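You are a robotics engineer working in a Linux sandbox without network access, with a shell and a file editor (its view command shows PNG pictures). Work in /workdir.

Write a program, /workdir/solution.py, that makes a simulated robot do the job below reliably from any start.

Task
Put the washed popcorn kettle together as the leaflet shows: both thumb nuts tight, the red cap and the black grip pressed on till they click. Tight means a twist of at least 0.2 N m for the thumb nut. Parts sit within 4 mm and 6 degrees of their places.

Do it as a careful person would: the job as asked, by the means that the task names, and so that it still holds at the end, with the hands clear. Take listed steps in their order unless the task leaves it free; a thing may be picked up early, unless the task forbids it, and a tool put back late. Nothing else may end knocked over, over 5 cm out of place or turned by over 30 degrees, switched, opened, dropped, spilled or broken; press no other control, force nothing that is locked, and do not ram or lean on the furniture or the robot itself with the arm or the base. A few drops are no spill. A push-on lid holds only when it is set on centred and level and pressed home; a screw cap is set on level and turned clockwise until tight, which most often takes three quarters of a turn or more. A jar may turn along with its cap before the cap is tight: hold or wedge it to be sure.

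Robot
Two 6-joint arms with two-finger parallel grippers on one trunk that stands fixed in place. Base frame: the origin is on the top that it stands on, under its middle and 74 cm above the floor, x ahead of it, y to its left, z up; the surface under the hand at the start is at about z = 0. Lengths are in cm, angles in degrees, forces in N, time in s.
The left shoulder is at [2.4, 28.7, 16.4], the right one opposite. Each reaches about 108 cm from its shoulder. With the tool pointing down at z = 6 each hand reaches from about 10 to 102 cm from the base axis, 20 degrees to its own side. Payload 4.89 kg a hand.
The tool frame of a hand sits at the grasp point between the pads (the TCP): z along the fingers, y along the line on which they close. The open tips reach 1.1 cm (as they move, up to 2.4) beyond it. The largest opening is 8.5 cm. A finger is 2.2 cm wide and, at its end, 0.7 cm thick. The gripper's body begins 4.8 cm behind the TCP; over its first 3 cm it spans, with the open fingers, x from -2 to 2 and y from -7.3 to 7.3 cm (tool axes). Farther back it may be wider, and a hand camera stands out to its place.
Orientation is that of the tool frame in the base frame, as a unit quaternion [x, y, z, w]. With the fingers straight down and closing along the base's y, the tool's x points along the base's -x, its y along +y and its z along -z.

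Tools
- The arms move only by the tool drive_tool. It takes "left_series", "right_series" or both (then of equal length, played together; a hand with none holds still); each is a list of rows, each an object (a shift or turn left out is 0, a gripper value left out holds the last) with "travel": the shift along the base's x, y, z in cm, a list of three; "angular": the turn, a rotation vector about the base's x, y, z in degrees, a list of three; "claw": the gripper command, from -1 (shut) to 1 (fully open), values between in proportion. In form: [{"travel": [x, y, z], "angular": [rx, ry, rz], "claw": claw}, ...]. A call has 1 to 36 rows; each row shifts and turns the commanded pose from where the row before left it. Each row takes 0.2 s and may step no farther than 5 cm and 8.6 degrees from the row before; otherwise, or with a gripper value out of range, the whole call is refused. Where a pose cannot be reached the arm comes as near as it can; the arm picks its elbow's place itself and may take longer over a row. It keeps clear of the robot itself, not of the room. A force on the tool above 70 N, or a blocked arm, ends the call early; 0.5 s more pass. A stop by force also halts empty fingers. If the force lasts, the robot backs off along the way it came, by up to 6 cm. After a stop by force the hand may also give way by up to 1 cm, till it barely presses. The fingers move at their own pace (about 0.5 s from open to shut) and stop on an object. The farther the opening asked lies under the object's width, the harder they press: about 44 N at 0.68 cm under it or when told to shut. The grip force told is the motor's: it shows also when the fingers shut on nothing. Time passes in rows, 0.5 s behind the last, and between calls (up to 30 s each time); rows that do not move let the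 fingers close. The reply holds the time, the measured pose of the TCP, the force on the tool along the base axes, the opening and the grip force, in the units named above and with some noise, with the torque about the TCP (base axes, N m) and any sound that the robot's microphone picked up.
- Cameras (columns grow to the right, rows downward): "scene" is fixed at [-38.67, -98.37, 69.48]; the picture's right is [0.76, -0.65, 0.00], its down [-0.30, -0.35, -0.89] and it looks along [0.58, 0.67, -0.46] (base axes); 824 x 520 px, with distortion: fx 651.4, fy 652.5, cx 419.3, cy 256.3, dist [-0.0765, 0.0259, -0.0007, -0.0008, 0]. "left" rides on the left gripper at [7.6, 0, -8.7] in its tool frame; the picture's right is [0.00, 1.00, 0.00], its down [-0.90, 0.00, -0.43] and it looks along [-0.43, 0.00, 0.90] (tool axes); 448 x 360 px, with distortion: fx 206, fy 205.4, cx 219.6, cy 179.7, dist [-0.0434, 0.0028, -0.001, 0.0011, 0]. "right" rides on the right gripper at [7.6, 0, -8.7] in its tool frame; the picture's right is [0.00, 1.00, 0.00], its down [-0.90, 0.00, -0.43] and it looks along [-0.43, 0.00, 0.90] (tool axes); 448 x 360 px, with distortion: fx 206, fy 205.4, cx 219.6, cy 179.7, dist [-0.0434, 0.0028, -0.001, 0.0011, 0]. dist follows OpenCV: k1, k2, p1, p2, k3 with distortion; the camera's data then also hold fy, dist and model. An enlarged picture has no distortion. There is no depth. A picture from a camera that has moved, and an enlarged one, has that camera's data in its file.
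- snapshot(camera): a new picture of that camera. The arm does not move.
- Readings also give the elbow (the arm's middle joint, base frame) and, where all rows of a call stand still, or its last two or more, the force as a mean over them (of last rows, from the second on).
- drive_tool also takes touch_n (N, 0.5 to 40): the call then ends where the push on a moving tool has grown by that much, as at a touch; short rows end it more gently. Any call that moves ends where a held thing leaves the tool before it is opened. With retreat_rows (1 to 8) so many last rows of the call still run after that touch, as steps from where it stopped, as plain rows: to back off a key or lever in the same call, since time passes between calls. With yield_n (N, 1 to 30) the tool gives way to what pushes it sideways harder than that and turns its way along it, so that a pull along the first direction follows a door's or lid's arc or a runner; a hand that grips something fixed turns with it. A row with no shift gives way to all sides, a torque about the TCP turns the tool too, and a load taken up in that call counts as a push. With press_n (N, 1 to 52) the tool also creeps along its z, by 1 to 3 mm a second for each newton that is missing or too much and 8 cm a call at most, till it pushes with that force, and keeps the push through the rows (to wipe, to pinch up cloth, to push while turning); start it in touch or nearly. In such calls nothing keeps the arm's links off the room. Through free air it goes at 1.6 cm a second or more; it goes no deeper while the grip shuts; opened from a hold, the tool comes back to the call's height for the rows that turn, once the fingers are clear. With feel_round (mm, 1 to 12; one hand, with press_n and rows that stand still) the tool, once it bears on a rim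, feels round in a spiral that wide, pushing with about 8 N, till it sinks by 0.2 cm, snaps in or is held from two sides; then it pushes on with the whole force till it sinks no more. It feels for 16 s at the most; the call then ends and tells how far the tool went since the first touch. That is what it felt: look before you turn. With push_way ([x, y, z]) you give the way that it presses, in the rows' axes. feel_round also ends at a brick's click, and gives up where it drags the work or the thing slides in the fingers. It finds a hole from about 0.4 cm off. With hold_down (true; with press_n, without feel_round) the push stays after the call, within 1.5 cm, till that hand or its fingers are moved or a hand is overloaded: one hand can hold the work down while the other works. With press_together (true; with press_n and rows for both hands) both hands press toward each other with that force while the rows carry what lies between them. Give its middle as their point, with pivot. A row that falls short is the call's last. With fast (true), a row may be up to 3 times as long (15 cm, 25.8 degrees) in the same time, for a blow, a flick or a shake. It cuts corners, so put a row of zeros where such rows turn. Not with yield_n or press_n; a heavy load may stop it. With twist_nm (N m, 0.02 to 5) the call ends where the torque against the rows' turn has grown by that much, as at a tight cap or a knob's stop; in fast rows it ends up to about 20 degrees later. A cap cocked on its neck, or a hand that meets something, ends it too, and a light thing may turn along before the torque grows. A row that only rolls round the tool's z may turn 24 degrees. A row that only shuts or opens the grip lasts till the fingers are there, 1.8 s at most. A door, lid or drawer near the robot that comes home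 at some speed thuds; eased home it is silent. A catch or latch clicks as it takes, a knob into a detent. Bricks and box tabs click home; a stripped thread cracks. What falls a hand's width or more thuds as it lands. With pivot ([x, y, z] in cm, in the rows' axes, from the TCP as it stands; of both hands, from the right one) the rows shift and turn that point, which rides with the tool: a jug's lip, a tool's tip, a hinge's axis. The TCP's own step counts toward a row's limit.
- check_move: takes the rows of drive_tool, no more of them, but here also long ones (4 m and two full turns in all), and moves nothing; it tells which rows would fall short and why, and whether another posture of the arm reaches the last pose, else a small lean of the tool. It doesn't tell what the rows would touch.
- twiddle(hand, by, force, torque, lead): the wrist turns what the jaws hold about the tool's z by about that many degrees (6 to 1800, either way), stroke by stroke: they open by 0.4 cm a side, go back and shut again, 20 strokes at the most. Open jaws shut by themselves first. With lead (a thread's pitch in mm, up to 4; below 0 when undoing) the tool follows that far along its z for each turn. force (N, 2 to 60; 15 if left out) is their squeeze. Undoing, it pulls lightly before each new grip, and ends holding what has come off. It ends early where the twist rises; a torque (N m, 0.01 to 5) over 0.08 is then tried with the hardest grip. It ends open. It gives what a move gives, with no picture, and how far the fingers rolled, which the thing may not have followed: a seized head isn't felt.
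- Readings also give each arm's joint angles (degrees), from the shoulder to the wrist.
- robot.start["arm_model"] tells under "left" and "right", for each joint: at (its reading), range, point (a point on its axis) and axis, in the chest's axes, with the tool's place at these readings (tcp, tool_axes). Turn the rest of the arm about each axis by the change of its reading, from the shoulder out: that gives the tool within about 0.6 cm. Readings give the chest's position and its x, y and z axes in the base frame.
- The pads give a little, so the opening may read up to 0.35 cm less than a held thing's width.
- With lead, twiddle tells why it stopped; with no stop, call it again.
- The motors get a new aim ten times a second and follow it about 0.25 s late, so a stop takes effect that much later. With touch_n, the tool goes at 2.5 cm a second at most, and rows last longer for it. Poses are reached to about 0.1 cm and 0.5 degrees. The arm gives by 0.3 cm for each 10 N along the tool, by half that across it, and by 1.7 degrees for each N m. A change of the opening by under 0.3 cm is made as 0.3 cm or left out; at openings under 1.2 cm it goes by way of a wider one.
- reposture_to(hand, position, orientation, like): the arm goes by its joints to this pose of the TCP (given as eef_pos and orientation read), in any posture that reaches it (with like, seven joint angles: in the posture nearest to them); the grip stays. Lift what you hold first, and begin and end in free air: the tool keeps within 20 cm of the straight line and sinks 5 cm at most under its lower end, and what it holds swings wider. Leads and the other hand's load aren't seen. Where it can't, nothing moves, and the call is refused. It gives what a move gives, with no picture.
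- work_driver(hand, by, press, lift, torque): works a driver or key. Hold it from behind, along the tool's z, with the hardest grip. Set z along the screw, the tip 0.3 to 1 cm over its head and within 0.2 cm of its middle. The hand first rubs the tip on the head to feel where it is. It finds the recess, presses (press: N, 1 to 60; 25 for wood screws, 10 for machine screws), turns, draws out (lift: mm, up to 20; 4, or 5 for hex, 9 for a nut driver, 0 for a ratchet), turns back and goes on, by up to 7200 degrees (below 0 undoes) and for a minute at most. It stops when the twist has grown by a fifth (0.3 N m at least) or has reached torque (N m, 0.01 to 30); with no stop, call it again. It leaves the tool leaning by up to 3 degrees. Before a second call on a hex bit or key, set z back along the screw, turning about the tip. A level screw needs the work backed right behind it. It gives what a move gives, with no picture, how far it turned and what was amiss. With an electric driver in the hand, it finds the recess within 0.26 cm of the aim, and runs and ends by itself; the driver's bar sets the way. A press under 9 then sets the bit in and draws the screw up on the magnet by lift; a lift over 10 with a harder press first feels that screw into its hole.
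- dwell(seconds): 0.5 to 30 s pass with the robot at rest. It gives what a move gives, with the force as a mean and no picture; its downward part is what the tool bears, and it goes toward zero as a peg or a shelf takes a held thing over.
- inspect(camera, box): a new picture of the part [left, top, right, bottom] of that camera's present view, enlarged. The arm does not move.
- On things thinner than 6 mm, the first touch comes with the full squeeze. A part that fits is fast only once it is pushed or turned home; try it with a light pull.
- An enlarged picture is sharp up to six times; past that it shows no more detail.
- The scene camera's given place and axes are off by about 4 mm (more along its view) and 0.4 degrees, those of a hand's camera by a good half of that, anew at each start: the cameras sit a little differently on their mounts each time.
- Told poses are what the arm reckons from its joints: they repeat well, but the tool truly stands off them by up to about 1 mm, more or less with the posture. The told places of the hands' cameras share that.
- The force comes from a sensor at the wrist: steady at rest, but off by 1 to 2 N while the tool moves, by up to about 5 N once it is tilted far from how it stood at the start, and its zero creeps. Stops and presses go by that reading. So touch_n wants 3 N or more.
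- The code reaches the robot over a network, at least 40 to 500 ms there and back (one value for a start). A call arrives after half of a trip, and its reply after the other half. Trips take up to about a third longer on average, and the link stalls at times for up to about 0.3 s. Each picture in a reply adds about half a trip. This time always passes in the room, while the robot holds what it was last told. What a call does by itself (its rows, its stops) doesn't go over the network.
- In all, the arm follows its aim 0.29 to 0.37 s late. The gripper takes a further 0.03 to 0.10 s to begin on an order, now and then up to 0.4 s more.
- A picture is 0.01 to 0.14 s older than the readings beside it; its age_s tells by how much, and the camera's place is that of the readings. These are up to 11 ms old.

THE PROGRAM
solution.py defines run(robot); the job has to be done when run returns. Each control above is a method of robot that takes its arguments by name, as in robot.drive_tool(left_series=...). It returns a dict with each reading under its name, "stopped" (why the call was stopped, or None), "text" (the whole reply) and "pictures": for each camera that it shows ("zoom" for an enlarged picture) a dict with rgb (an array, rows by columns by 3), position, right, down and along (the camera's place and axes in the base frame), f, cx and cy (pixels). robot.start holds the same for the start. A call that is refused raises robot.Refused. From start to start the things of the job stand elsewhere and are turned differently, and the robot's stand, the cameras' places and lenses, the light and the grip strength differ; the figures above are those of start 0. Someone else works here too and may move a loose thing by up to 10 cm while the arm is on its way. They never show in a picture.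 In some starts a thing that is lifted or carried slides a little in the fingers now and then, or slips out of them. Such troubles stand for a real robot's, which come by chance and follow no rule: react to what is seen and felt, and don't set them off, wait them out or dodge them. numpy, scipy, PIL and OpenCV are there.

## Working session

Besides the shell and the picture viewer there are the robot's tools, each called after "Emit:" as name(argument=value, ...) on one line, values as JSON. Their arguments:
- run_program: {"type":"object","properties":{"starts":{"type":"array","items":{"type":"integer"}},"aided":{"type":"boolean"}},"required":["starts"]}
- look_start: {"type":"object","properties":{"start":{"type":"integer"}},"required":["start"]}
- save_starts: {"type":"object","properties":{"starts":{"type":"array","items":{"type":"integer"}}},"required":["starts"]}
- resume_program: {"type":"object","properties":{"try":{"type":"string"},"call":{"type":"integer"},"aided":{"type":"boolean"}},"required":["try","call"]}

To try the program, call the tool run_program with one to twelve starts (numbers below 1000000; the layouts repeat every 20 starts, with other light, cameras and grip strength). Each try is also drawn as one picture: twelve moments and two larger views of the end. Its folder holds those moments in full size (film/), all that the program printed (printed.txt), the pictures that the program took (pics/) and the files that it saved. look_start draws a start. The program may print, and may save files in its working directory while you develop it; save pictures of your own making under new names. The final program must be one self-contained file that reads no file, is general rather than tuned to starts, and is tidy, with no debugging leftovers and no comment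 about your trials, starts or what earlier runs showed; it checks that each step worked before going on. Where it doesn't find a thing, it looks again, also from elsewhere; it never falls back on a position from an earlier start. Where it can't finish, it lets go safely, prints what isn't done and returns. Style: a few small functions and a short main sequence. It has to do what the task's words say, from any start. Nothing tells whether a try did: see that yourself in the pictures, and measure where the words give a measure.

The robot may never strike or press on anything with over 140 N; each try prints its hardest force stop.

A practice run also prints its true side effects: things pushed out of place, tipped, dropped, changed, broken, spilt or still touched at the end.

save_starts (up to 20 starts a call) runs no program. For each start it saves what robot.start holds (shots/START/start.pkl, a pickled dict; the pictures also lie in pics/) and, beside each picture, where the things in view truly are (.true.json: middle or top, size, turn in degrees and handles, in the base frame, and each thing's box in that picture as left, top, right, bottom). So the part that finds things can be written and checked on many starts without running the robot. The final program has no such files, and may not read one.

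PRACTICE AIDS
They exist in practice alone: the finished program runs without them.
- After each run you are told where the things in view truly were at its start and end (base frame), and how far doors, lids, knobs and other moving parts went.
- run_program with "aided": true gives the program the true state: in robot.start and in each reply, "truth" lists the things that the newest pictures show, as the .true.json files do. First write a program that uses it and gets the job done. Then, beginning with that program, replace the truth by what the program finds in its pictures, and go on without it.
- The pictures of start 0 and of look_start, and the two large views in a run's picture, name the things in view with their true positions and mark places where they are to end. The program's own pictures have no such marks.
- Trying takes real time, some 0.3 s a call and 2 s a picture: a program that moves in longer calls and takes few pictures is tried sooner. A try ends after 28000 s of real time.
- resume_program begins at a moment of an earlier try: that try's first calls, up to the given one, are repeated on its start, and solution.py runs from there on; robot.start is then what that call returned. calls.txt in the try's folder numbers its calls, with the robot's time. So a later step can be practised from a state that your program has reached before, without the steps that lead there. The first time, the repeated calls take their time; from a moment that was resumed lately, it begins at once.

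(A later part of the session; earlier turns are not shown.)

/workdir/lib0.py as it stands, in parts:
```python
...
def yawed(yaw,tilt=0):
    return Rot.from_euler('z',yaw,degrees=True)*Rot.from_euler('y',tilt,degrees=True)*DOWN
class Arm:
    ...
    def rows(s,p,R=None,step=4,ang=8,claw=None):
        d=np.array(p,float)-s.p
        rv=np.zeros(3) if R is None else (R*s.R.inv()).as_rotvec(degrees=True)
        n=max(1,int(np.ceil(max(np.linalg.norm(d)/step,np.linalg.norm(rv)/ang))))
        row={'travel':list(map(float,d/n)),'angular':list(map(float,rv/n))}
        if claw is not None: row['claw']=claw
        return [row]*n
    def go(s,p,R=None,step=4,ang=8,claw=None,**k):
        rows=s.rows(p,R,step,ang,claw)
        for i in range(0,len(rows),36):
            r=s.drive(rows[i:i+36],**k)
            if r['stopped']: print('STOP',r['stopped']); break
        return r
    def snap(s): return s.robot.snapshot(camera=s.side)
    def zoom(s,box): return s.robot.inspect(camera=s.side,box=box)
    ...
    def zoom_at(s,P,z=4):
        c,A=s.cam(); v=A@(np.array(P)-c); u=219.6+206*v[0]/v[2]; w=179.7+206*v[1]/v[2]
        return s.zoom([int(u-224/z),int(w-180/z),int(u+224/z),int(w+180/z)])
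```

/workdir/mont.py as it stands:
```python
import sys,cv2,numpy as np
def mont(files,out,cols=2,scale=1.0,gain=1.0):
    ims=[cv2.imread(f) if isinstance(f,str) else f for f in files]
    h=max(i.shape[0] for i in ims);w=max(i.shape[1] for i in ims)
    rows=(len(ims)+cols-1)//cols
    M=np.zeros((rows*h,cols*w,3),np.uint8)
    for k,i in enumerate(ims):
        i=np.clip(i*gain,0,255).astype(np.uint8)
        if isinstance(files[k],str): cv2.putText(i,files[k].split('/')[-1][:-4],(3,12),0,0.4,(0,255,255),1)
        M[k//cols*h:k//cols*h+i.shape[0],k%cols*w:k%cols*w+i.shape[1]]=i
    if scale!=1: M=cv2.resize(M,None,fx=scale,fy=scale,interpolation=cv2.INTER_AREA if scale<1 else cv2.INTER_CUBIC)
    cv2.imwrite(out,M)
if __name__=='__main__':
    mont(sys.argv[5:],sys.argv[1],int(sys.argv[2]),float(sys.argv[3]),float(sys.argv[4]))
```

View /tmp/a.png

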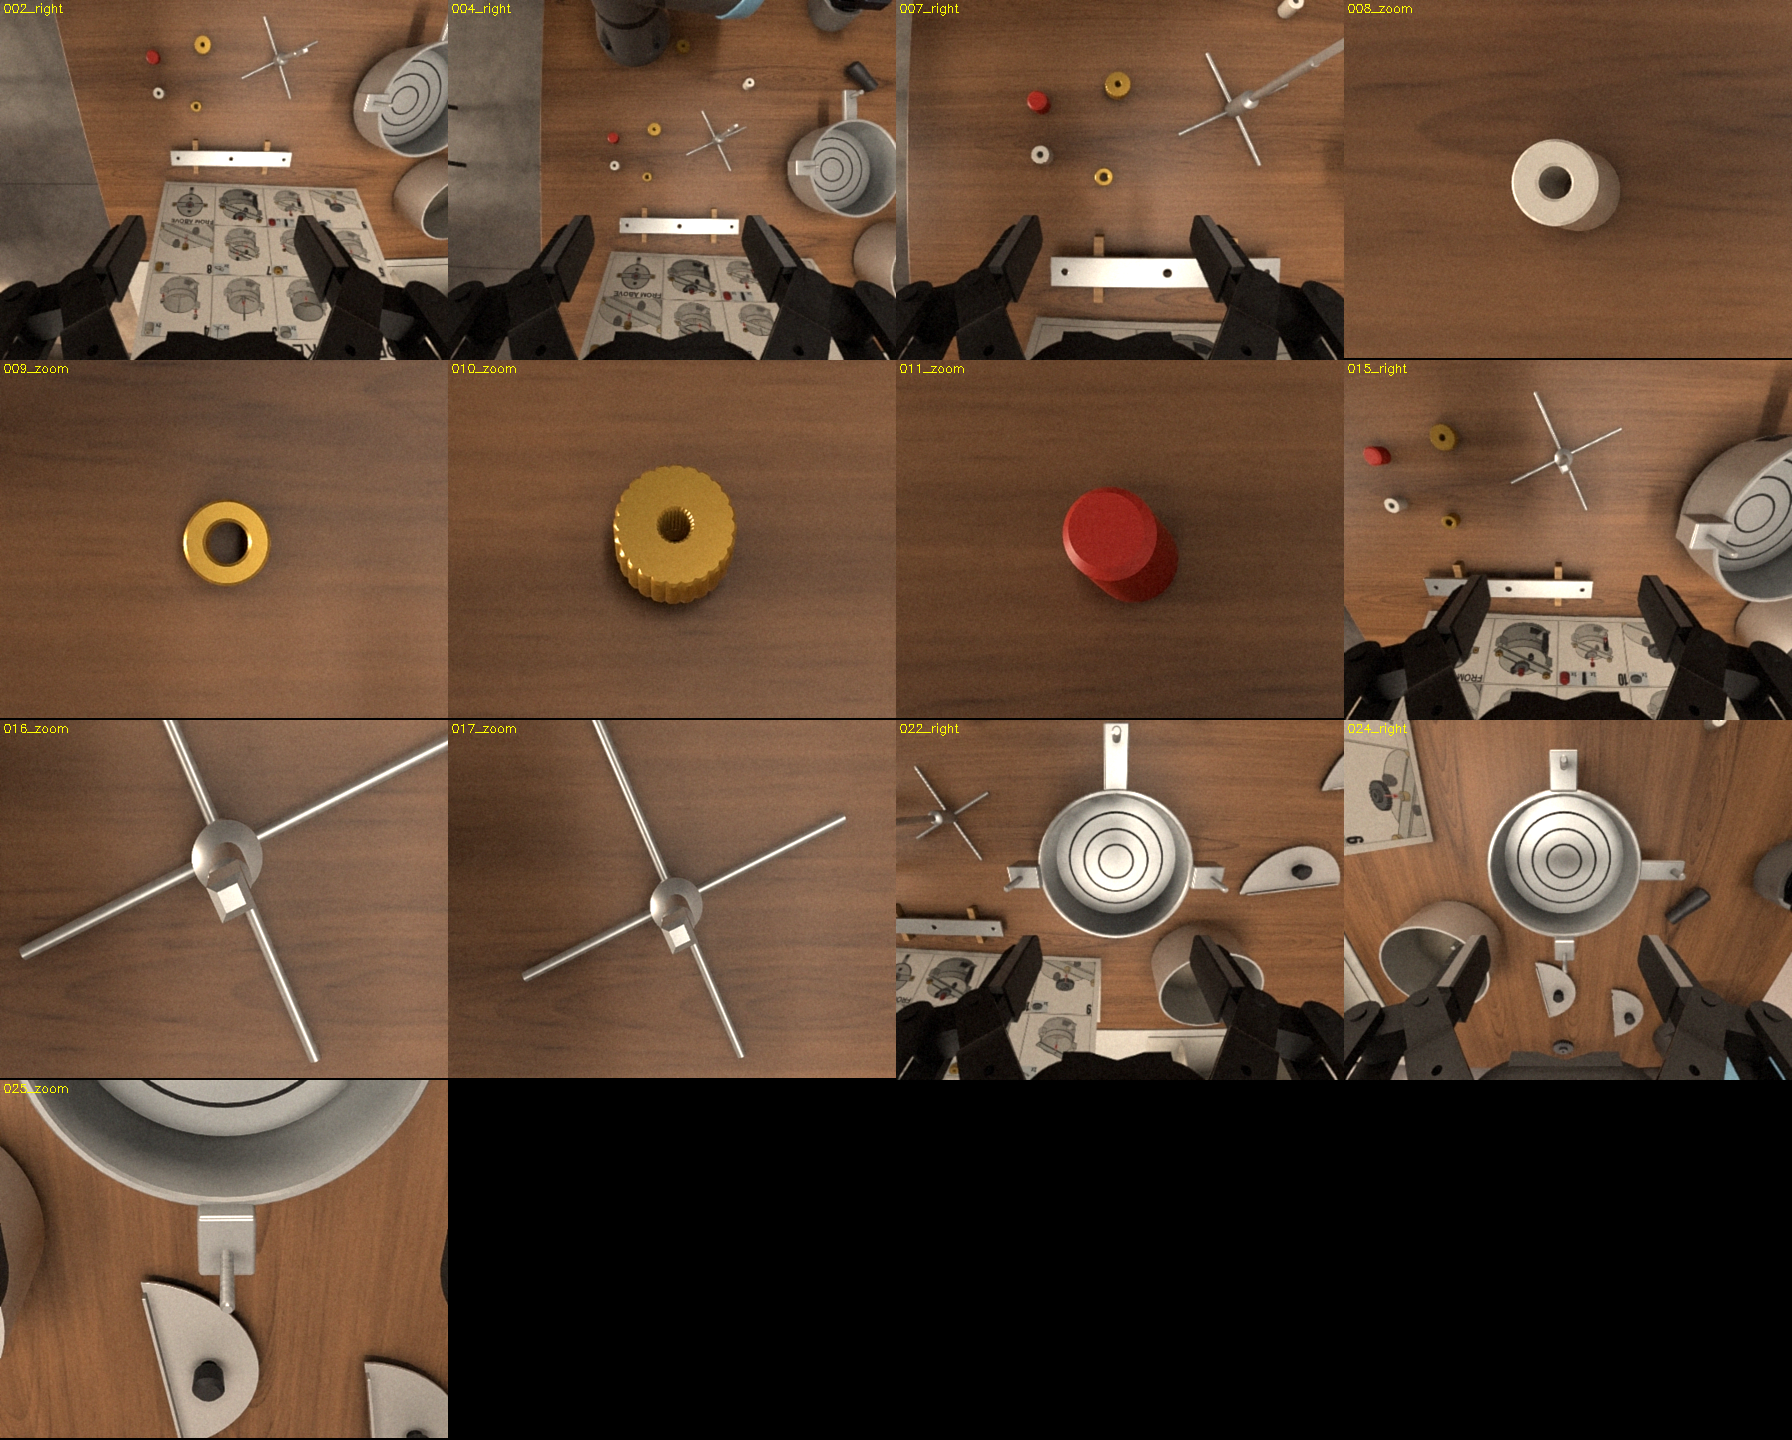

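```bash
cd /workdir; python3 - <<'EOF'
s=open('lib0.py').read()
s=s.replace("        return s.zoom([int(u-224/z),int(w-180/z),int(u+224/z),int(w+180/z)])","        u=np.clip(u,224/z,448-224/z); w=np.clip(w,180/z,360-180/z)\n        return s.zoom([int(u-224/z),int(w-180/z),int(u+224/z),int(w+180/z)])")
s+='''
def scene_zoom(robot,P,z=6):
    p=robot.start['pictures']['scene']; v=np.array([p['right'],p['down'],p['along']])@(np.array(P)-p['position'])
    u=p['cx']+p['f']*v[0]/v[2]; w=p['cy']+p['f']*v[1]/v[2]
    u=np.clip(u,412/z,824-412/z); w=np.clip(w,260/z,520-260/z)
    return robot.inspect(camera='scene',box=[int(u-412/z),int(w-260/z),int(u+412/z),int(w+260/z)])
'''
open('lib0.py','w').write(s)
EOF
cat lib0.py > solution.py; cat >> solution.py <<'EOF'
def run(robot):
    L,R=Arm(robot,'left'),Arm(robot,'right')
    R.go([45,-45,34])
    L.go([54,12.7,13]); L.snap(); L.zoom_at([54,12.7,1],5)
    L.go([61,12.7,13]); L.zoom_at([54,12.7,1],6)
    L.go([40,25,15]);L.go([40,25,6]); L.snap(); L.zoom_at([36.2,25,1],2)
    L.go([42,45.9,6]); L.snap(); L.zoom_at([35.5,45.9,1],3)
    L.go([34,45.9,5]); L.zoom_at([35.5,45.9,1],3)
    L.go([35.5,45.9,25]); L.go([18,8,25],yawed(-41)); L.go([15.3,5.6,7],yawed(-41)); L.snap(); L.zoom_at([15.3,5.6,1],2.5)
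    L.go([15.3,5.6,20],yawed(-41)); L.go([15,10,20],yawed(-131)); L.go([13.3,3.6,4],yawed(-131,-20)); L.snap(); L.zoom_at([15.3,5.6,1],2.5)
    L.go([15,10,22],yawed(-131)); L.go([35,20,22],yawed(0))
    L.go([35,8.5,16],yawed(0,-30)); L.snap(); L.zoom_at([35,8.5,10],3)
    L.go([35,20,22],yawed(0));L.go([22,0,22],yawed(-90));L.go([22,-2,14],yawed(-90,-30)); L.snap(); L.zoom_at([22,-2,8],2.5)
    L.go([22,0,24],yawed(-90));L.go([35,35,30],yawed(0))
    R.go([29,-25,20]); R.go([29,-25,15],yawed(0,-35)); R.snap(); R.zoom_at([29,-25,11],3);R.zoom_at([29,-25,2],4)
    R.go([40,-35,25],yawed(0)); R.go([46,-33,8],yawed(0,25)); R.snap(); R.zoom_at([46.3,-32.7,2],5);R.zoom_at([46.3,-43,2],5)
    print(L.r['text'])
EOF
```

```text
(no output)
```

Emit:
run_program(starts=[0])

```text
start 0: the program ran to its end; ended at 60 s after 47 calls; force stops 0; side effects: none; picture: runs/005_start0/film.png
truly, at the start (base frame, cm): inner pot middle [54.0, 12.7, 4.1], turned -177.0 degrees; stirrer middle [29.0, -25.0, 6.3], turned -65.0 degrees; crossbar middle [46.3, -32.7, 1.7], turned -91.0 degrees; spacer middle [34.2, -45.7, 0.8], turned 179.0 degrees; half lid middle [21.1, 32.3, 1.5], turned -81.0 degrees; half lid middle [36.2, 25.0, 1.5], turned -83.0 degrees; shaft bush middle [36.5, -39.2, 0.7], turned 169.0 degrees; drive gear middle [35.5, 45.9, 0.8], turned 143.0 degrees; thumb nut middle [26.9, -37.7, 0.8], turned -99.0 degrees; shaft cap middle [28.6, -46.0, 0.9], turned 119.0 degrees; handle grip middle [15.3, 5.6, 1.3], turned 49.0 degrees; kettle leaflet middle [62.4, -26.1, 13.3], turned -92.0 degrees; wooden rest middle [46.3, -32.7, 0.7], turned -91.0 degrees; ristretto pod carton middle [85.5, -46.0, 5.0], turned 93.0 degrees; lungo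 pod carton middle [85.5, -35.0, 5.0], turned 88.0 degrees; decaf pod carton middle [85.5, -24.0, 5.0], turned 95.0 degrees
truly, at the end (base frame, cm): inner pot middle [54.0, 12.7, 4.1], turned -177.0 degrees; stirrer middle [29.0, -25.0, 6.3], turned -65.0 degrees; crossbar middle [46.3, -32.7, 1.7], turned -91.0 degrees; spacer middle [34.2, -45.7, 0.8], turned 179.0 degrees; half lid middle [21.1, 32.3, 1.5], turned -81.0 degrees; spacer middle [17.4, -18.5, 0.8], turned 4.0 degrees; half lid middle [36.2, 25.0, 1.5], turned -83.0 degrees; shaft bush middle [36.5, -39.2, 0.7], turned 169.0 degrees; drive gear middle [35.5, 45.9, 0.8], turned 143.0 degrees; thumb nut middle [26.9, -37.7, 0.8], turned -99.0 degrees; thumb nut middle [9.9, -32.0, 0.8], turned -21.0 degrees; shaft cap middle [28.6, -46.0, 0.9], turned 119.0 degrees; handle grip middle [14.0, -1.9, 1.3], turned -10.0 degrees; wooden rest middle [46.3, -32.7, 0.7], turned -91.0 degrees; kettle leaflet middle [62.4, -26.1, 13.3], turned -92.0 degrees; kettle shell middle [32.2, -2.0, 6.2], turned -90.0 degrees
t: 50.0
left_eef_pos: [34.92, 34.87, 29.93]
left_orientation: [-0.003, 1.0, -0.002, -0.002]
left_force: [-0.2, 0.2, 0.3]
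left_wrist_torque: [-0.03, -0.02, 0.0]
left_width: 8.52
left_grip_force: 0.1
left_joint angles: [-13.0, -31.9, 0.0, 119.4, 87.2, 89.8, -12.8]
left_elbow: [-15.69, 36.2, 52.48]
right_eef_pos: [45.01, -44.94, 33.98]
right_orientation: [0.0, 1.0, 0.0, 0.0]
right_force: [0.8, 0.1, 0.2]
right_wrist_torque: [0.02, 0.11, -0.01]
right_width: 8.52
right_grip_force: 0.1
right_joint angles: [-24.4, -17.0, 0.0, 105.4, 88.4, 89.9, -24.4]
right_elbow: [-5.01, -36.19, 57.0]
left joints allow a turn about the tool's z of: [160.0, -180.0]
chest position: [-0.01, -0.02, 16.41]
chest axes: [[1.0, 0.0, 0.0], [0.0, 1.0, 0.0], [0.0, 0.0, 1.0]]
```

```bash
cd /workdir; python3 mont.py /tmp/a.png 4 1 1.3 $(ls runs/005_start0/pics/*.png | grep -v 000_)
```

```text
(no output)
```

View /tmp/a.png

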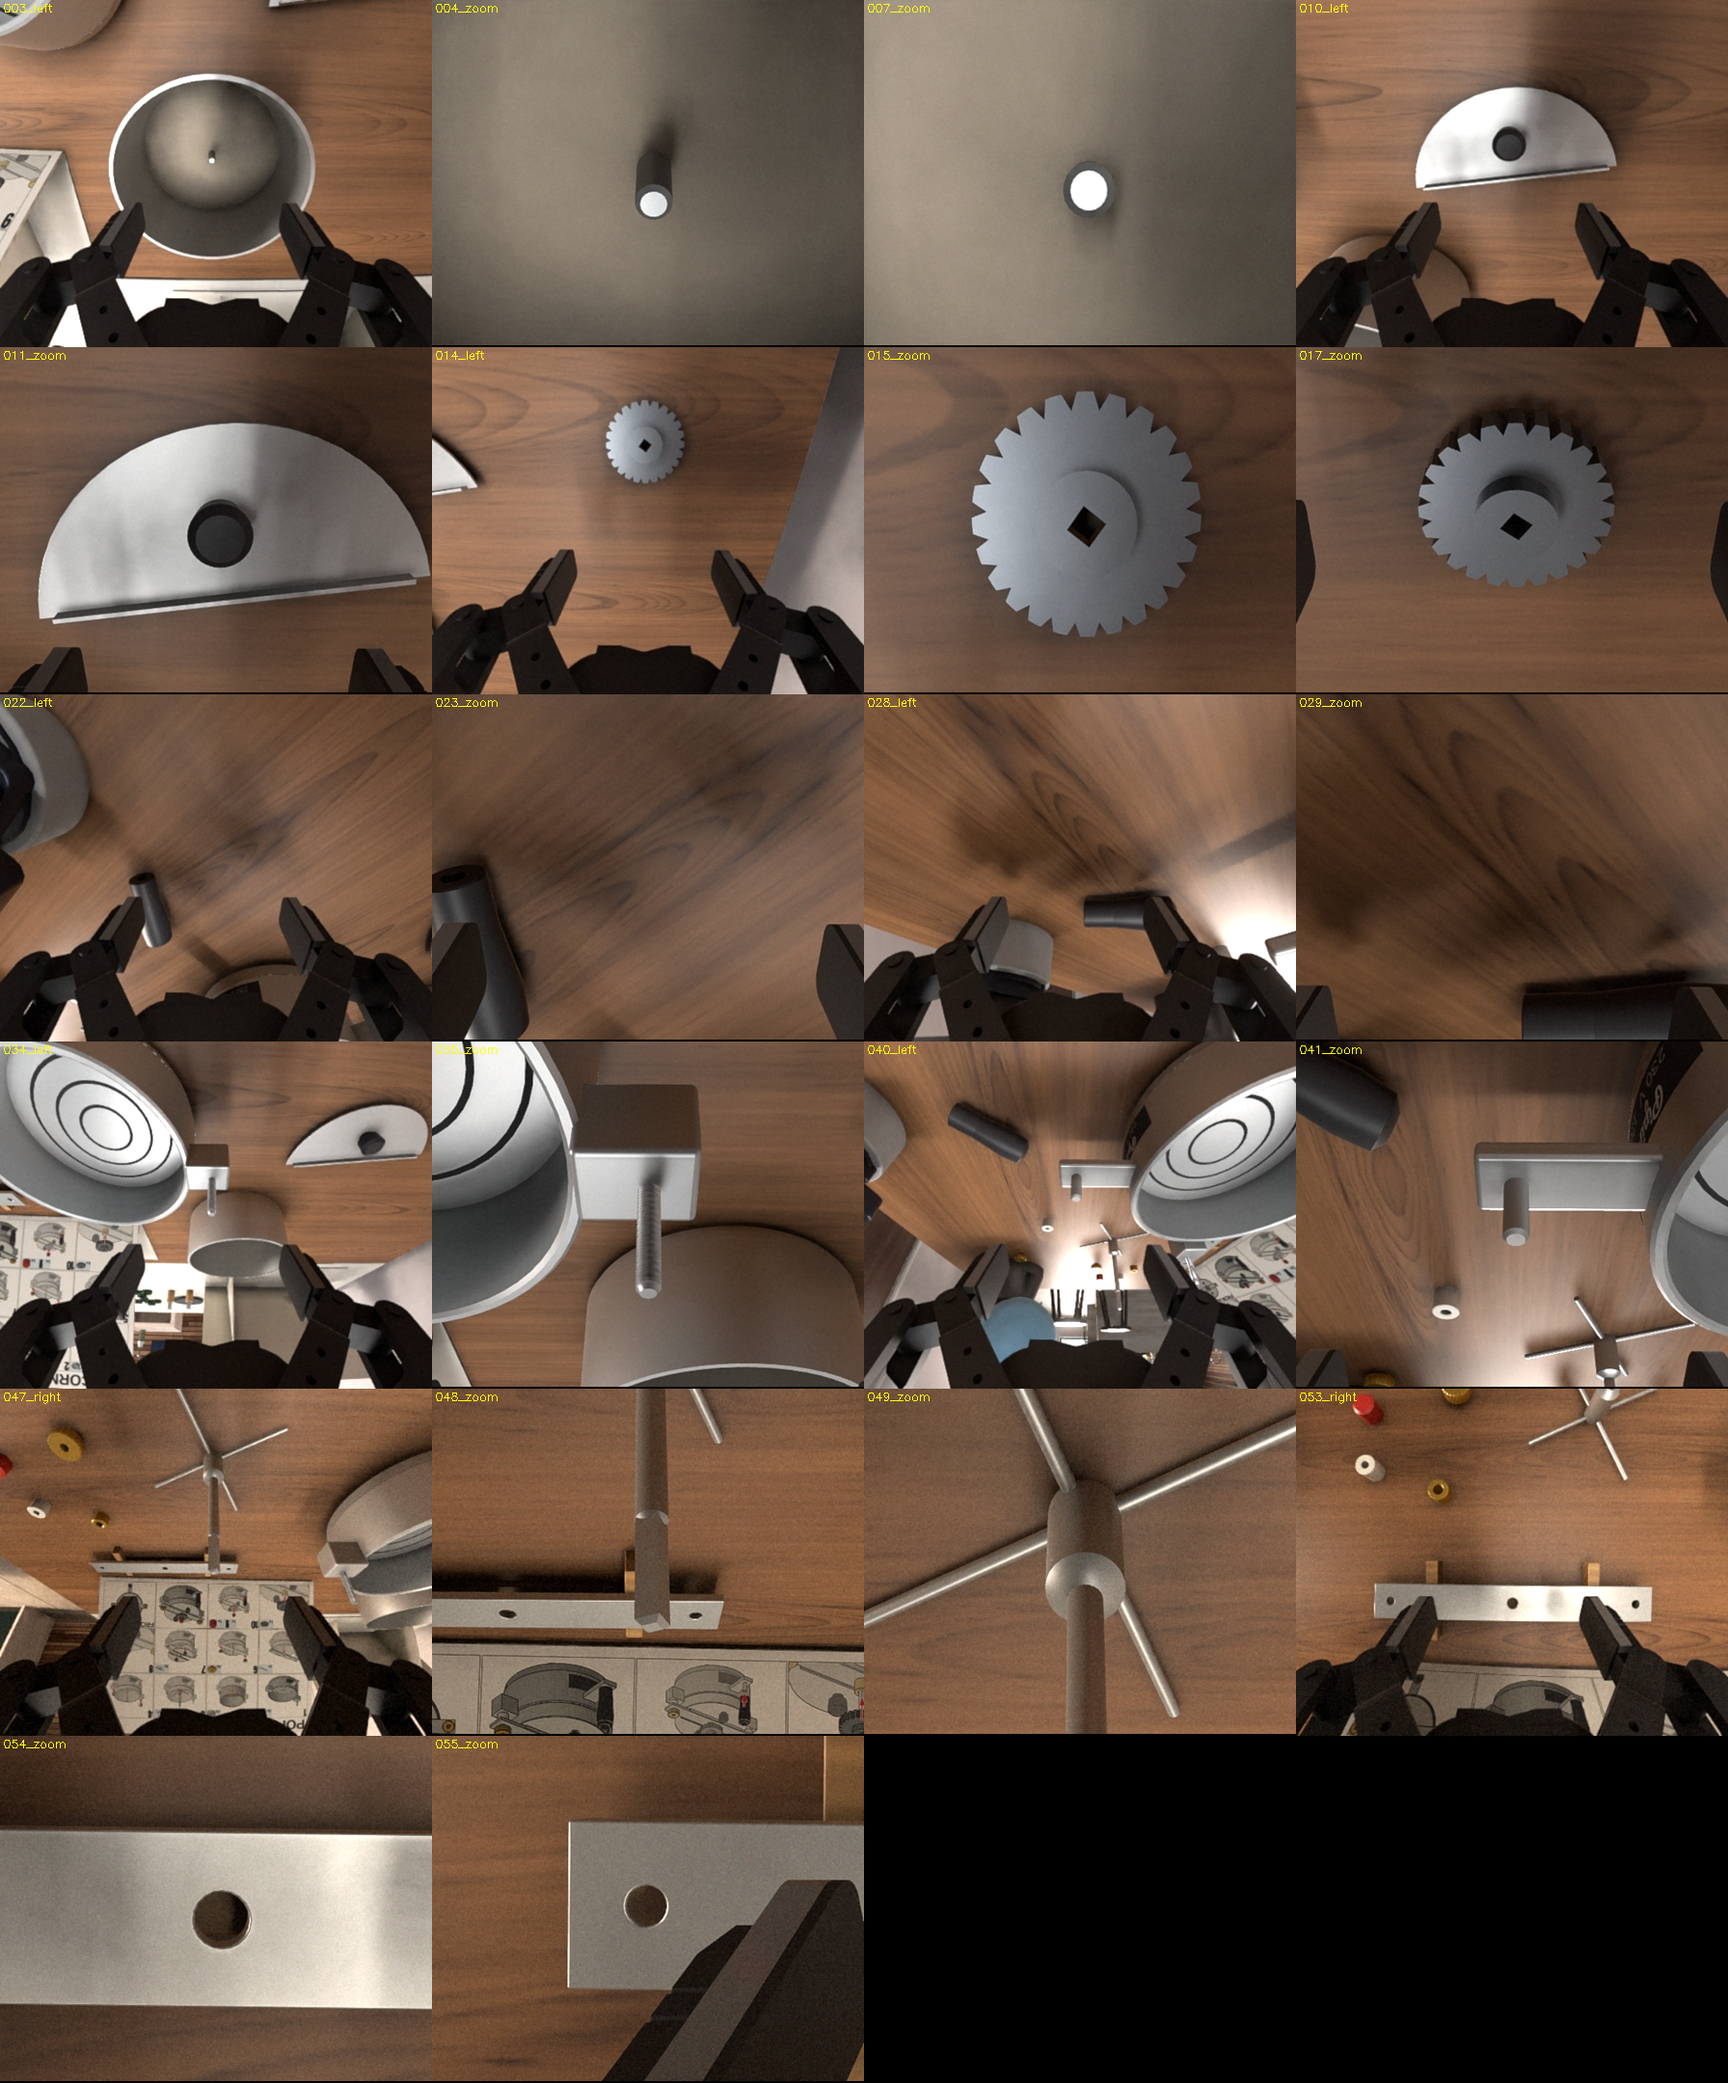

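```bash
cd /workdir; cat > dev.py <<'EOF'
import json,cv2,numpy as np
def load(f):
    f=f[:-4] if f.endswith('.png') else f
    p=json.load(open(f+'.json')); p['rgb']=cv2.imread(f+'.png')[...,::-1].copy()
    for k in('position','right','down','along'): p[k]=np.array(p[k],float)
    return p
def proj(p,P):
    v=(np.asarray(P,float)-p['position'])@np.array([p['right'],p['down'],p['along']]).T
    x,y=v[...,0]/v[...,2],v[...,1]/v[...,2]
    if 'dist' in p:
        k1,k2,p1,p2,k3=p['dist']; r=x*x+y*y; k=1+k1*r+k2*r*r
        x,y=x*k+2*p1*x*y+p2*(r+2*x*x),y*k+p1*(r+2*y*y)+2*p2*x*y
    o=np.stack([p['cx']+p['f']*x,p['cy']+p.get('fy',p['f'])*y],-1)
    o[v[...,2]<=0.1]=-1e4
    return o
def ray(p,u,v):
    K=np.array([[p['f'],0,p['cx']],[0,p.get('fy',p['f']),p['cy']],[0,0,1]])
    x,y=cv2.undistortPoints(np.array([[[u,v]]],float),K,np.array(p.get('dist',[0]*5),float))[0,0]
    return x*p['right']+y*p['down']+p['along']
def onz(p,u,v,z):
    d=ray(p,u,v); return p['position']+d*(z-p['position'][2])/d[2]
def plane(p,o,a,b,half,res,grid=1.0,gain=1.2):
    n=int(2*half/res); g=(np.arange(n)-n/2+.5)*res
    P=np.array(o,float)+g[None,:,None]*np.array(a,float)+g[:,None,None]*np.array(b,float)
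    m=proj(p,P).astype(np.float32)
    im=cv2.remap(p['rgb'][...,::-1],m[...,0],m[...,1],cv2.INTER_CUBIC)
    im=np.clip(im*gain,0,255).astype(np.uint8)
    if grid:
        ov=im.copy()
        for t in np.arange(-np.floor(half/grid)*grid,half,grid):
            k=int(round(t/res+n/2-.5)); c=(0,255,255) if abs(t)<1e-6 else (255,255,0)
            cv2.line(ov,(k,0),(k,n),c,1); cv2.line(ov,(0,k),(n,k),c,1)
        im=cv2.addWeighted(im,.7,ov,.3,0)
    return im
def top(p,c,half,res,grid=1.0,gain=1.2): return plane(p,c,[0,-1,0],[-1,0,0],half,res,grid,gain)
EOF
python3 - <<'EOF'
from dev import *; from mont import mont
A='runs/004_start0/pics/';B='runs/005_start0/pics/'
L=lambda f:load(f)
ims=[top(L(A+'008_zoom'),[34.2,-45.7,1.6],2,.01,.5),top(L(A+'009_zoom'),[36.5,-39.2,1.4],2,.01,.5),top(L(A+'010_zoom'),[26.9,-37.7,1.5],2,.01,.5),top(L(A+'011_zoom'),[28.6,-46,1.7],2,.01,.5),
top(L(B+'007_zoom'),[54,12.7,2],2,.01,.5),top(L(B+'015_zoom'),[35.5,45.9,1.6],2,.01,.5),top(L(B+'054_zoom'),[46.3,-32.7,1.9],2,.01,.5),top(L(B+'055_zoom'),[46.1,-43.2,1.9],2,.01,.5),
plane(L(B+'035_zoom'),[35,8.5,10],[0,-1,0],[0,0,-1],4,.02,1),plane(L(B+'041_zoom'),[22,-2,6],[1,0,0],[0,0,-1],4,.02,1),plane(L(B+'048_zoom'),[29,-25,11],[0,-1,0],[0,0,-1],2,.01,.5),plane(L(B+'049_zoom'),[29,-25,1.5],[0,-1,0],[0,0,-1],2,.01,.5)]
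mont(ims,'/tmp/a.png',4)
EOF
```

```text
(no output)
```

View /tmp/a.png

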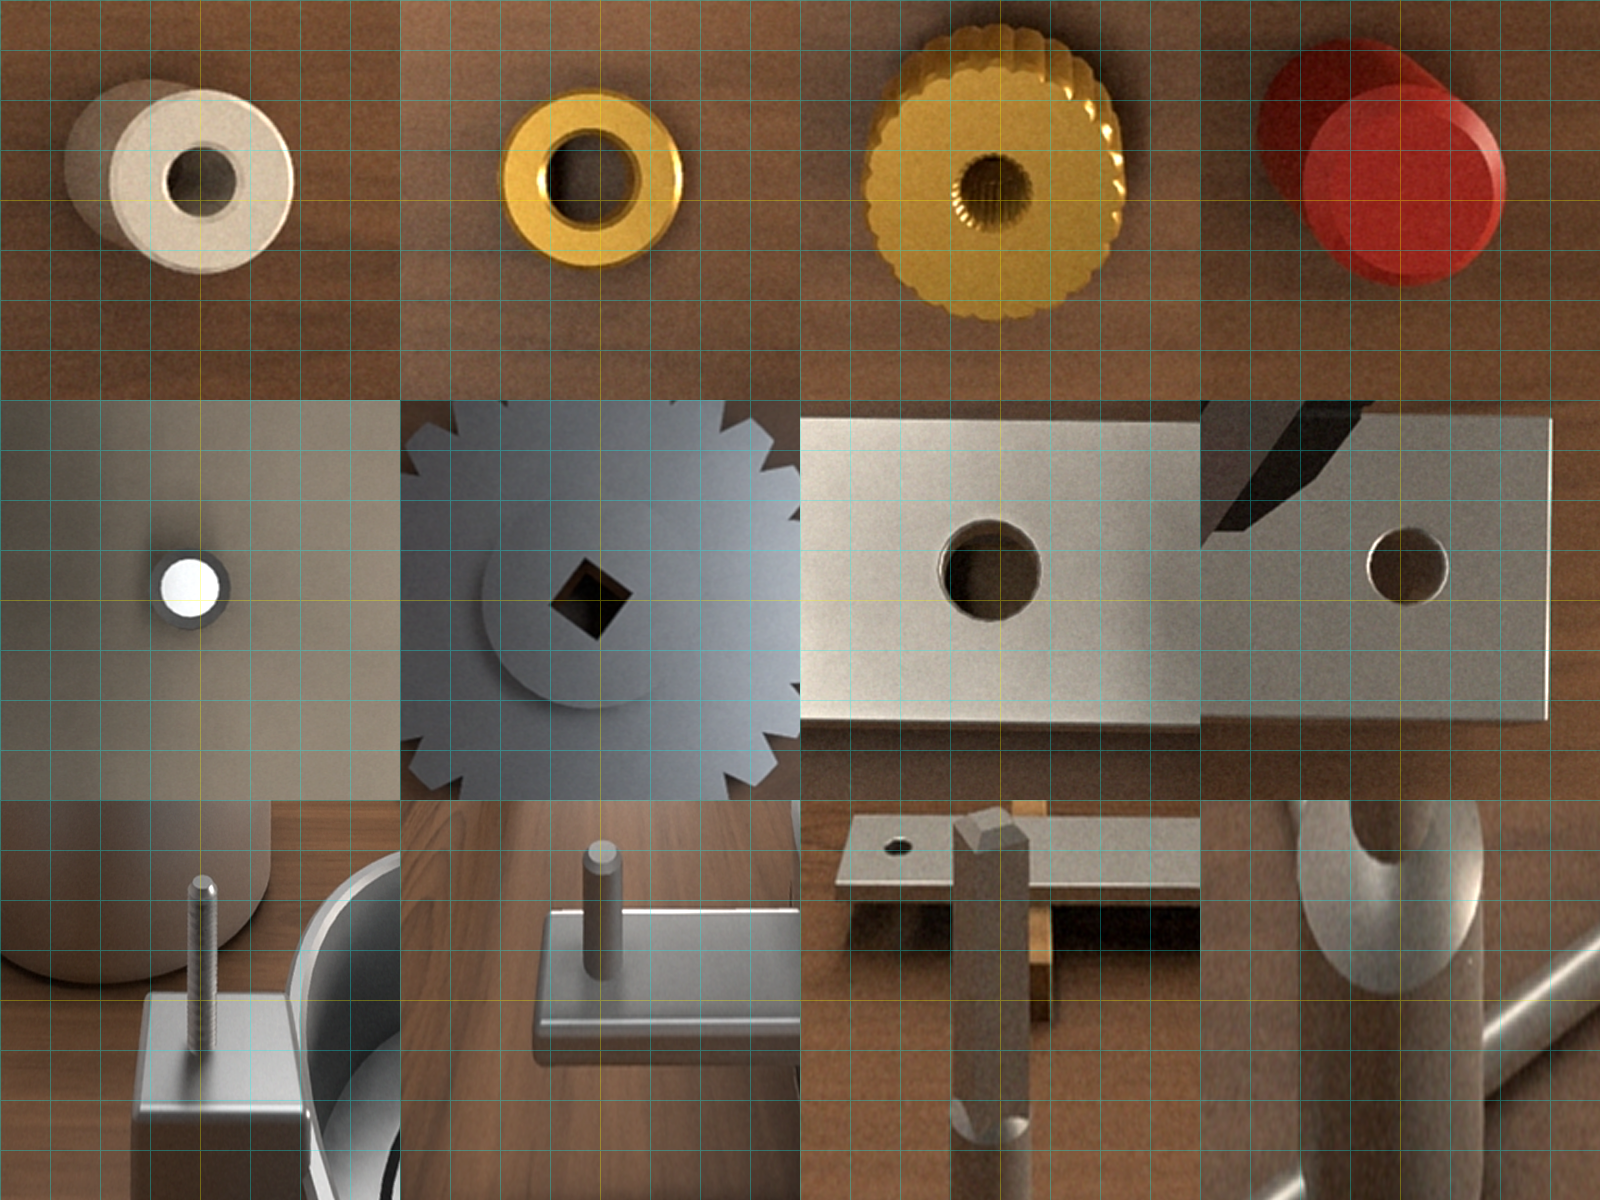

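```bash
cd /workdir; cat lib0.py > solution.py; cat >> solution.py <<'EOF'
def chk(a,pts):
    p,R=a.p,a.R; rows=[]
    for q,S in pts:
        rows.append({'travel':list(map(float,np.array(q)-p)),'angular':list(map(float,(S*R.inv()).as_rotvec(degrees=True)))}); p,R=np.array(q,float),S
    return a.robot.check_move(**{a.side+'_series':rows})
def run(robot):
    L,R=Arm(robot,'left'),Arm(robot,'right')
    L.go([45,40,45]); R.go([45,-45,45]); 
    for x,y in [(30,-30),(25,-35),(20,-30),(17.4,-18.5),(14,-22),(10,-18),(9.9,-32),(4,-26),(21,32),(4.4,17),(8,-9)]:
        for a in (R,L):
            r=chk(a,[([30,y*.8,28],yawed(0)),([x,y,25],yawed(0)),([x,y,2.5],yawed(0))])
            print(x,y,a.side,r['text'])
    print({k:v for k,v in r.items() if k!='text'})
    R.go([40,-38,40],yawed(0,25)); R.snap()
    R.go([36,-30,24],yawed(0,50)); R.snap()
    R.go([45,-45,45],yawed(0))
    L.go([40,38,40],yawed(0,25)); L.snap()
    L.go([36,30,24],yawed(0,50)); L.snap()
    L.go([40,5,35],yawed(0,80)); L.snap()
    L.go([35,20,35],yawed(0,25));L.go([15,20,35],yawed(-90,-25)); L.snap()
    L.go([35,20,35],yawed(0,0));L.go([35,30,35],yawed(90,-25)); L.snap()
EOF
```

```text
(no output)
```

Emit:
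run_program(starts=[0])

```text
start 0: the program ran to its end; ended at 35 s after 41 calls; force stops 0; side effects: none; picture: runs/006_start0/film.png
truly, at the start (base frame, cm): inner pot middle [54.0, 12.7, 4.1], turned -177.0 degrees; stirrer middle [29.0, -25.0, 6.3], turned -65.0 degrees; crossbar middle [46.3, -32.7, 1.7], turned -91.0 degrees; spacer middle [34.2, -45.7, 0.8], turned 179.0 degrees; half lid middle [21.1, 32.3, 1.5], turned -81.0 degrees; half lid middle [36.2, 25.0, 1.5], turned -83.0 degrees; shaft bush middle [36.5, -39.2, 0.7], turned 169.0 degrees; drive gear middle [35.5, 45.9, 0.8], turned 143.0 degrees; thumb nut middle [26.9, -37.7, 0.8], turned -99.0 degrees; shaft cap middle [28.6, -46.0, 0.9], turned 119.0 degrees; handle grip middle [15.3, 5.6, 1.3], turned 49.0 degrees; kettle leaflet middle [62.4, -26.1, 13.3], turned -92.0 degrees; wooden rest middle [46.3, -32.7, 0.7], turned -91.0 degrees; ristretto pod carton middle [85.5, -46.0, 5.0], turned 93.0 degrees; lungo pod carton middle [85.5, -35.0, 5.0], turned 88.0 degrees; decaf pod carton middle [85.5, -24.0, 5.0], turned 95.0 degrees
truly, at the end (base frame, cm): inner pot middle [54.0, 12.7, 4.1], turned -177.0 degrees; stirrer middle [29.0, -25.0, 6.3], turned -65.0 degrees; crossbar middle [46.3, -32.7, 1.7], turned -91.0 degrees; spacer middle [34.2, -45.7, 0.8], turned 179.0 degrees; half lid middle [21.1, 32.3, 1.5], turned -81.0 degrees; half lid middle [36.2, 25.0, 1.5], turned -83.0 degrees; shaft bush middle [36.5, -39.2, 0.7], turned 169.0 degrees; drive gear middle [35.5, 45.9, 0.8], turned 143.0 degrees; thumb nut middle [26.9, -37.7, 0.8], turned -99.0 degrees; shaft cap middle [28.6, -46.0, 0.9], turned 119.0 degrees; handle grip middle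 [15.3, 5.6, 1.3], turned 49.0 degrees; kettle leaflet middle [62.4, -26.1, 13.3], turned -92.0 degrees
ast pose from here; it does with the tool turned by [-15.0, 0.0, 0.0] degrees about the base axes)
14 -22 left left hand would fall short: row 2, 3 (row 2: the arm would meet the other arm; short by 4.7 cm and 0.0 degrees; no clear posture reaches the last pose from here)
10 -18 right right hand would fall short: row 3 (row 3: the arm would meet the robot's body; short by 1.0 cm and 0.0 degrees; no clear posture reaches the last pose from here; it does with the tool turned by [-15.0, 0.0, 0.0] degrees about the base axes)
10 -18 left left hand would fall short: row 2, 3 (row 2: the arm would meet the other arm; short by 5.6 cm and 0.0 degrees; no clear posture reaches the last pose from here; it does with the tool turned by [-30.0, 0.0, 0.0] degrees about the base axes)
9.9 -32 right right hand would fall short: row 2, 3 (row 2: the arm can't take that pose from this posture; short by 4.0 cm and 0.0 degrees; no clear posture reaches the last pose from here)
9.9 -32 left left hand would fall short: row 2, 3 (row 2: the arm would meet the other arm; short by 12.3 cm and 0.0 degrees; no clear posture reaches the last pose from here)
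4 -26 right right hand would fall short: row 3 (row 3: the arm would meet the robot's body; short by 21.2 cm and 0.0 degrees; no clear posture reaches the last pose from here; it does with the tool turned by [-30.0, 0.0, 0.0] degrees about the base axes)
4 -26 left left hand would fall short: row 2, 3 (row 2: the arm would meet the other arm; short by 16.7 cm and 0.0 degrees; no clear posture reaches the last pose from here; it does with the tool turned by [-21.0, -21.0, 0.0] degrees about the base axes)
21 32 right right hand would fall short: row 3 (row 3: the arm would meet the other arm; short by 17.2 cm and 0.0 degrees; no clear posture reaches the last pose from here)
21 32 left left hand would fall short: row 3 (row 3: the arm would meet the robot's body; short by 13.1 cm and 0.0 degrees; no clear posture reaches the last pose from here; it does with the tool turned by [0.0, 30.0, 0.0] degrees about the base axes)
4.4 17 right right hand would fall short: row 2, 3 (row 2: the arm would meet the other arm; short by 8.0 cm and 0.0 degrees; no clear posture reaches the last pose from here; it does with the tool turned by [11.0, 11.0, 0.0] degrees about the base axes)
4.4 17 left every row is in reach
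8 -9 right every row is in reach
8 -9 left every row is in reach
{'stopped': None, 'every row is in reach': '', 'pictures': {}}
```

```bash
cd /workdir; head -c 2500 runs/006_start0/printed.txt | cut -c1-260; python3 mont.py /tmp/a.png 4 1 1.2 $(ls runs/006_start0/pics/*.png | grep -v 000_)
```

```text
30 -30 right every row is in reach
30 -30 left every row is in reach
25 -35 right right hand would fall short: row 3 (row 3: the arm would meet the robot's body; short by 10.4 cm and 0.0 degrees; no clear posture reaches the last pose from here; it does with the tool turned by [-11.0, 11.0, 0.0] degrees about the base axes)
25 -35 left left hand would fall short: row 3 (row 3: the arm would meet the other arm; short by 12.1 cm and 0.0 degrees; no clear posture reaches the last pose from here; it does with the tool turned by [11.0, 11.0, 0.0] degrees about the base axes)
20 -30 right right hand would fall short: row 3 (row 3: the arm would meet the robot's body; short by 12.9 cm and 0.0 degrees; no clear posture reaches the last pose from here; it does with the tool turned by [-30.0, 0.0, 0.0] degrees about the base axes)
20 -30 left left hand would fall short: row 2, 3 (row 2: the arm would meet the other arm; short by 2.1 cm and 0.0 degrees; no clear posture reaches the last pose from here)
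17.4 -18.5 right every row is in reach
17.4 -18.5 left left hand would fall short: row 3 (row 3: the arm would meet the other arm; short by 22.5 cm and 0.0 degrees; no clear posture reaches the last pose from here; it does with the tool turned by [-15.0, 0.0, 0.0] degrees about the base axes)
14 -22 right right hand would fall short: row 3 (row 3: the arm would meet the robot's body; short by 5.1 cm and 0.0 degrees; no clear posture reaches the last pose from here; it does with the tool turned by [-15.0, 0.0, 0.0] degrees about the base axes)
14 -22 left left hand would fall short: row 2, 3 (row 2: the arm would meet the other arm; short by 4.7 cm and 0.0 degrees; no clear posture reaches the last pose from here)
10 -18 right right hand would fall short: row 3 (row 3: the arm would meet the robot's body; short by 1.0 cm and 0.0 degrees; no clear posture reaches the last pose from here; it does with the tool turned by [-15.0, 0.0, 0.0] degrees about the base axes)
10 -18 left left hand would fall short: row 2, 3 (row 2: the arm would meet the other arm; short by 5.6 cm and 0.0 degrees; no clear posture reaches the last pose from here; it does with the tool turned by [-30.0, 0.0, 0.0] degrees about the base axes)
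9.9 -32 right right hand would fall short: row 2, 3 (row 2: the arm can't take that pose from this posture; short by 4.0 cm and 0.0 degrees; no clear posture reaches the last pose from here)
9.9 -32 left left hand would fall short: row 2, 3 (row 2: the arm would
```

View /tmp/a.png

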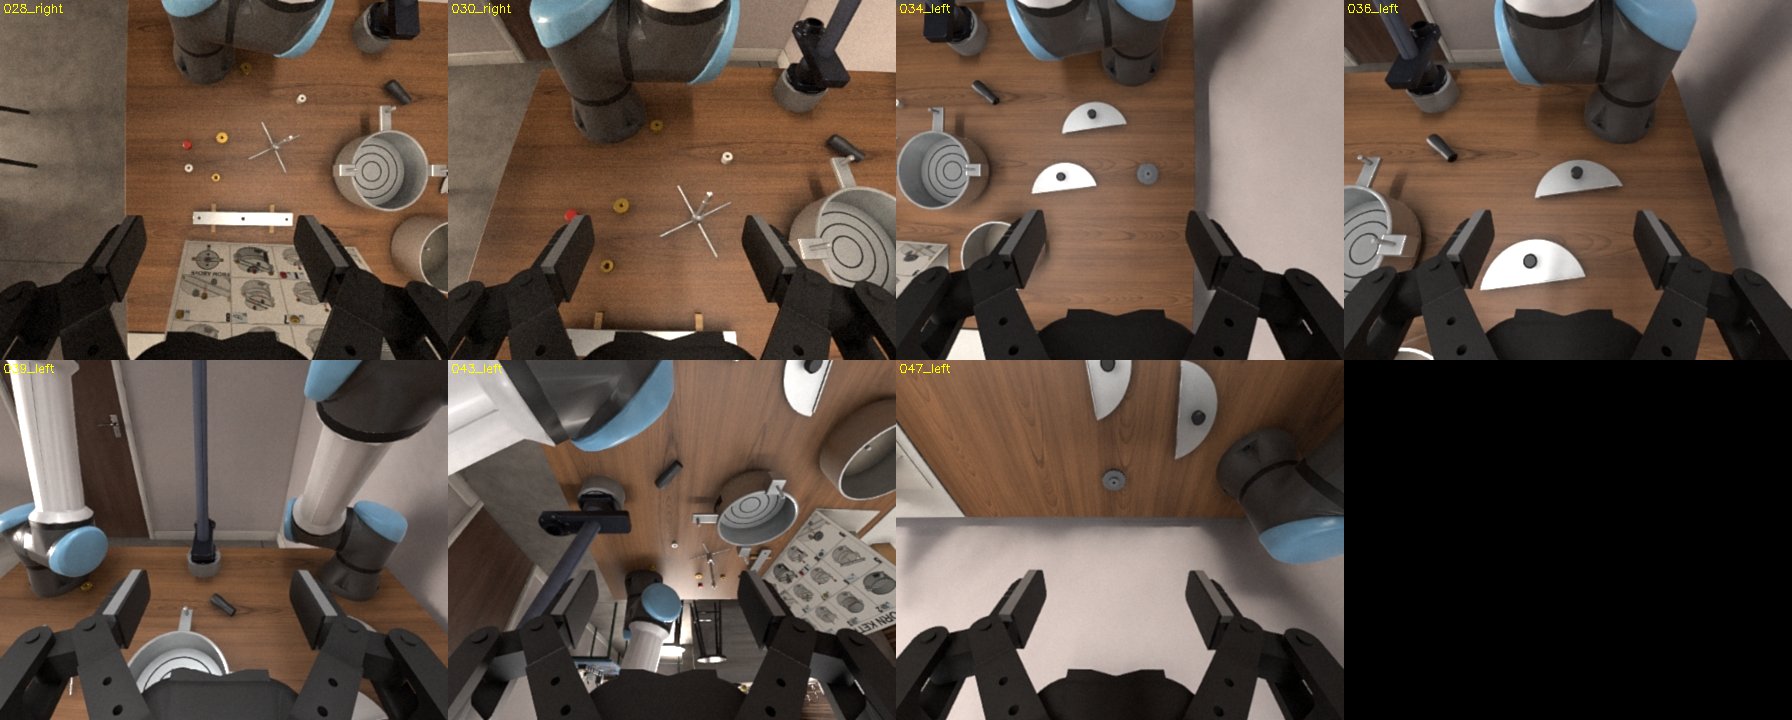

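```bash
cd /workdir; cat lib0.py > solution.py; cat >> solution.py <<'EOF'
def run(robot):
    L,R=Arm(robot,'left'),Arm(robot,'right')
    out=[robot.start]
    L.go([L.p[0],L.p[1],42]); R.go([R.p[0],R.p[1],42])
    R.go([45,-40,42]); L.go([45,35,42])
    for a,s in ((R,-1),(L,1)):
        for p,t in (([40,s*38,38],25),([38,s*28,24],50),([42,s*16,36],25),([56,s*16,40],25),([56,s*42,40],25)):
            a.go(p,yawed(0,t)); out.append(a.snap())
        a.go([45,s*40,42],yawed(0))
    pickle.dump(out,open('survey.pkl','wb'))
EOF
```

```text
(no output)
```

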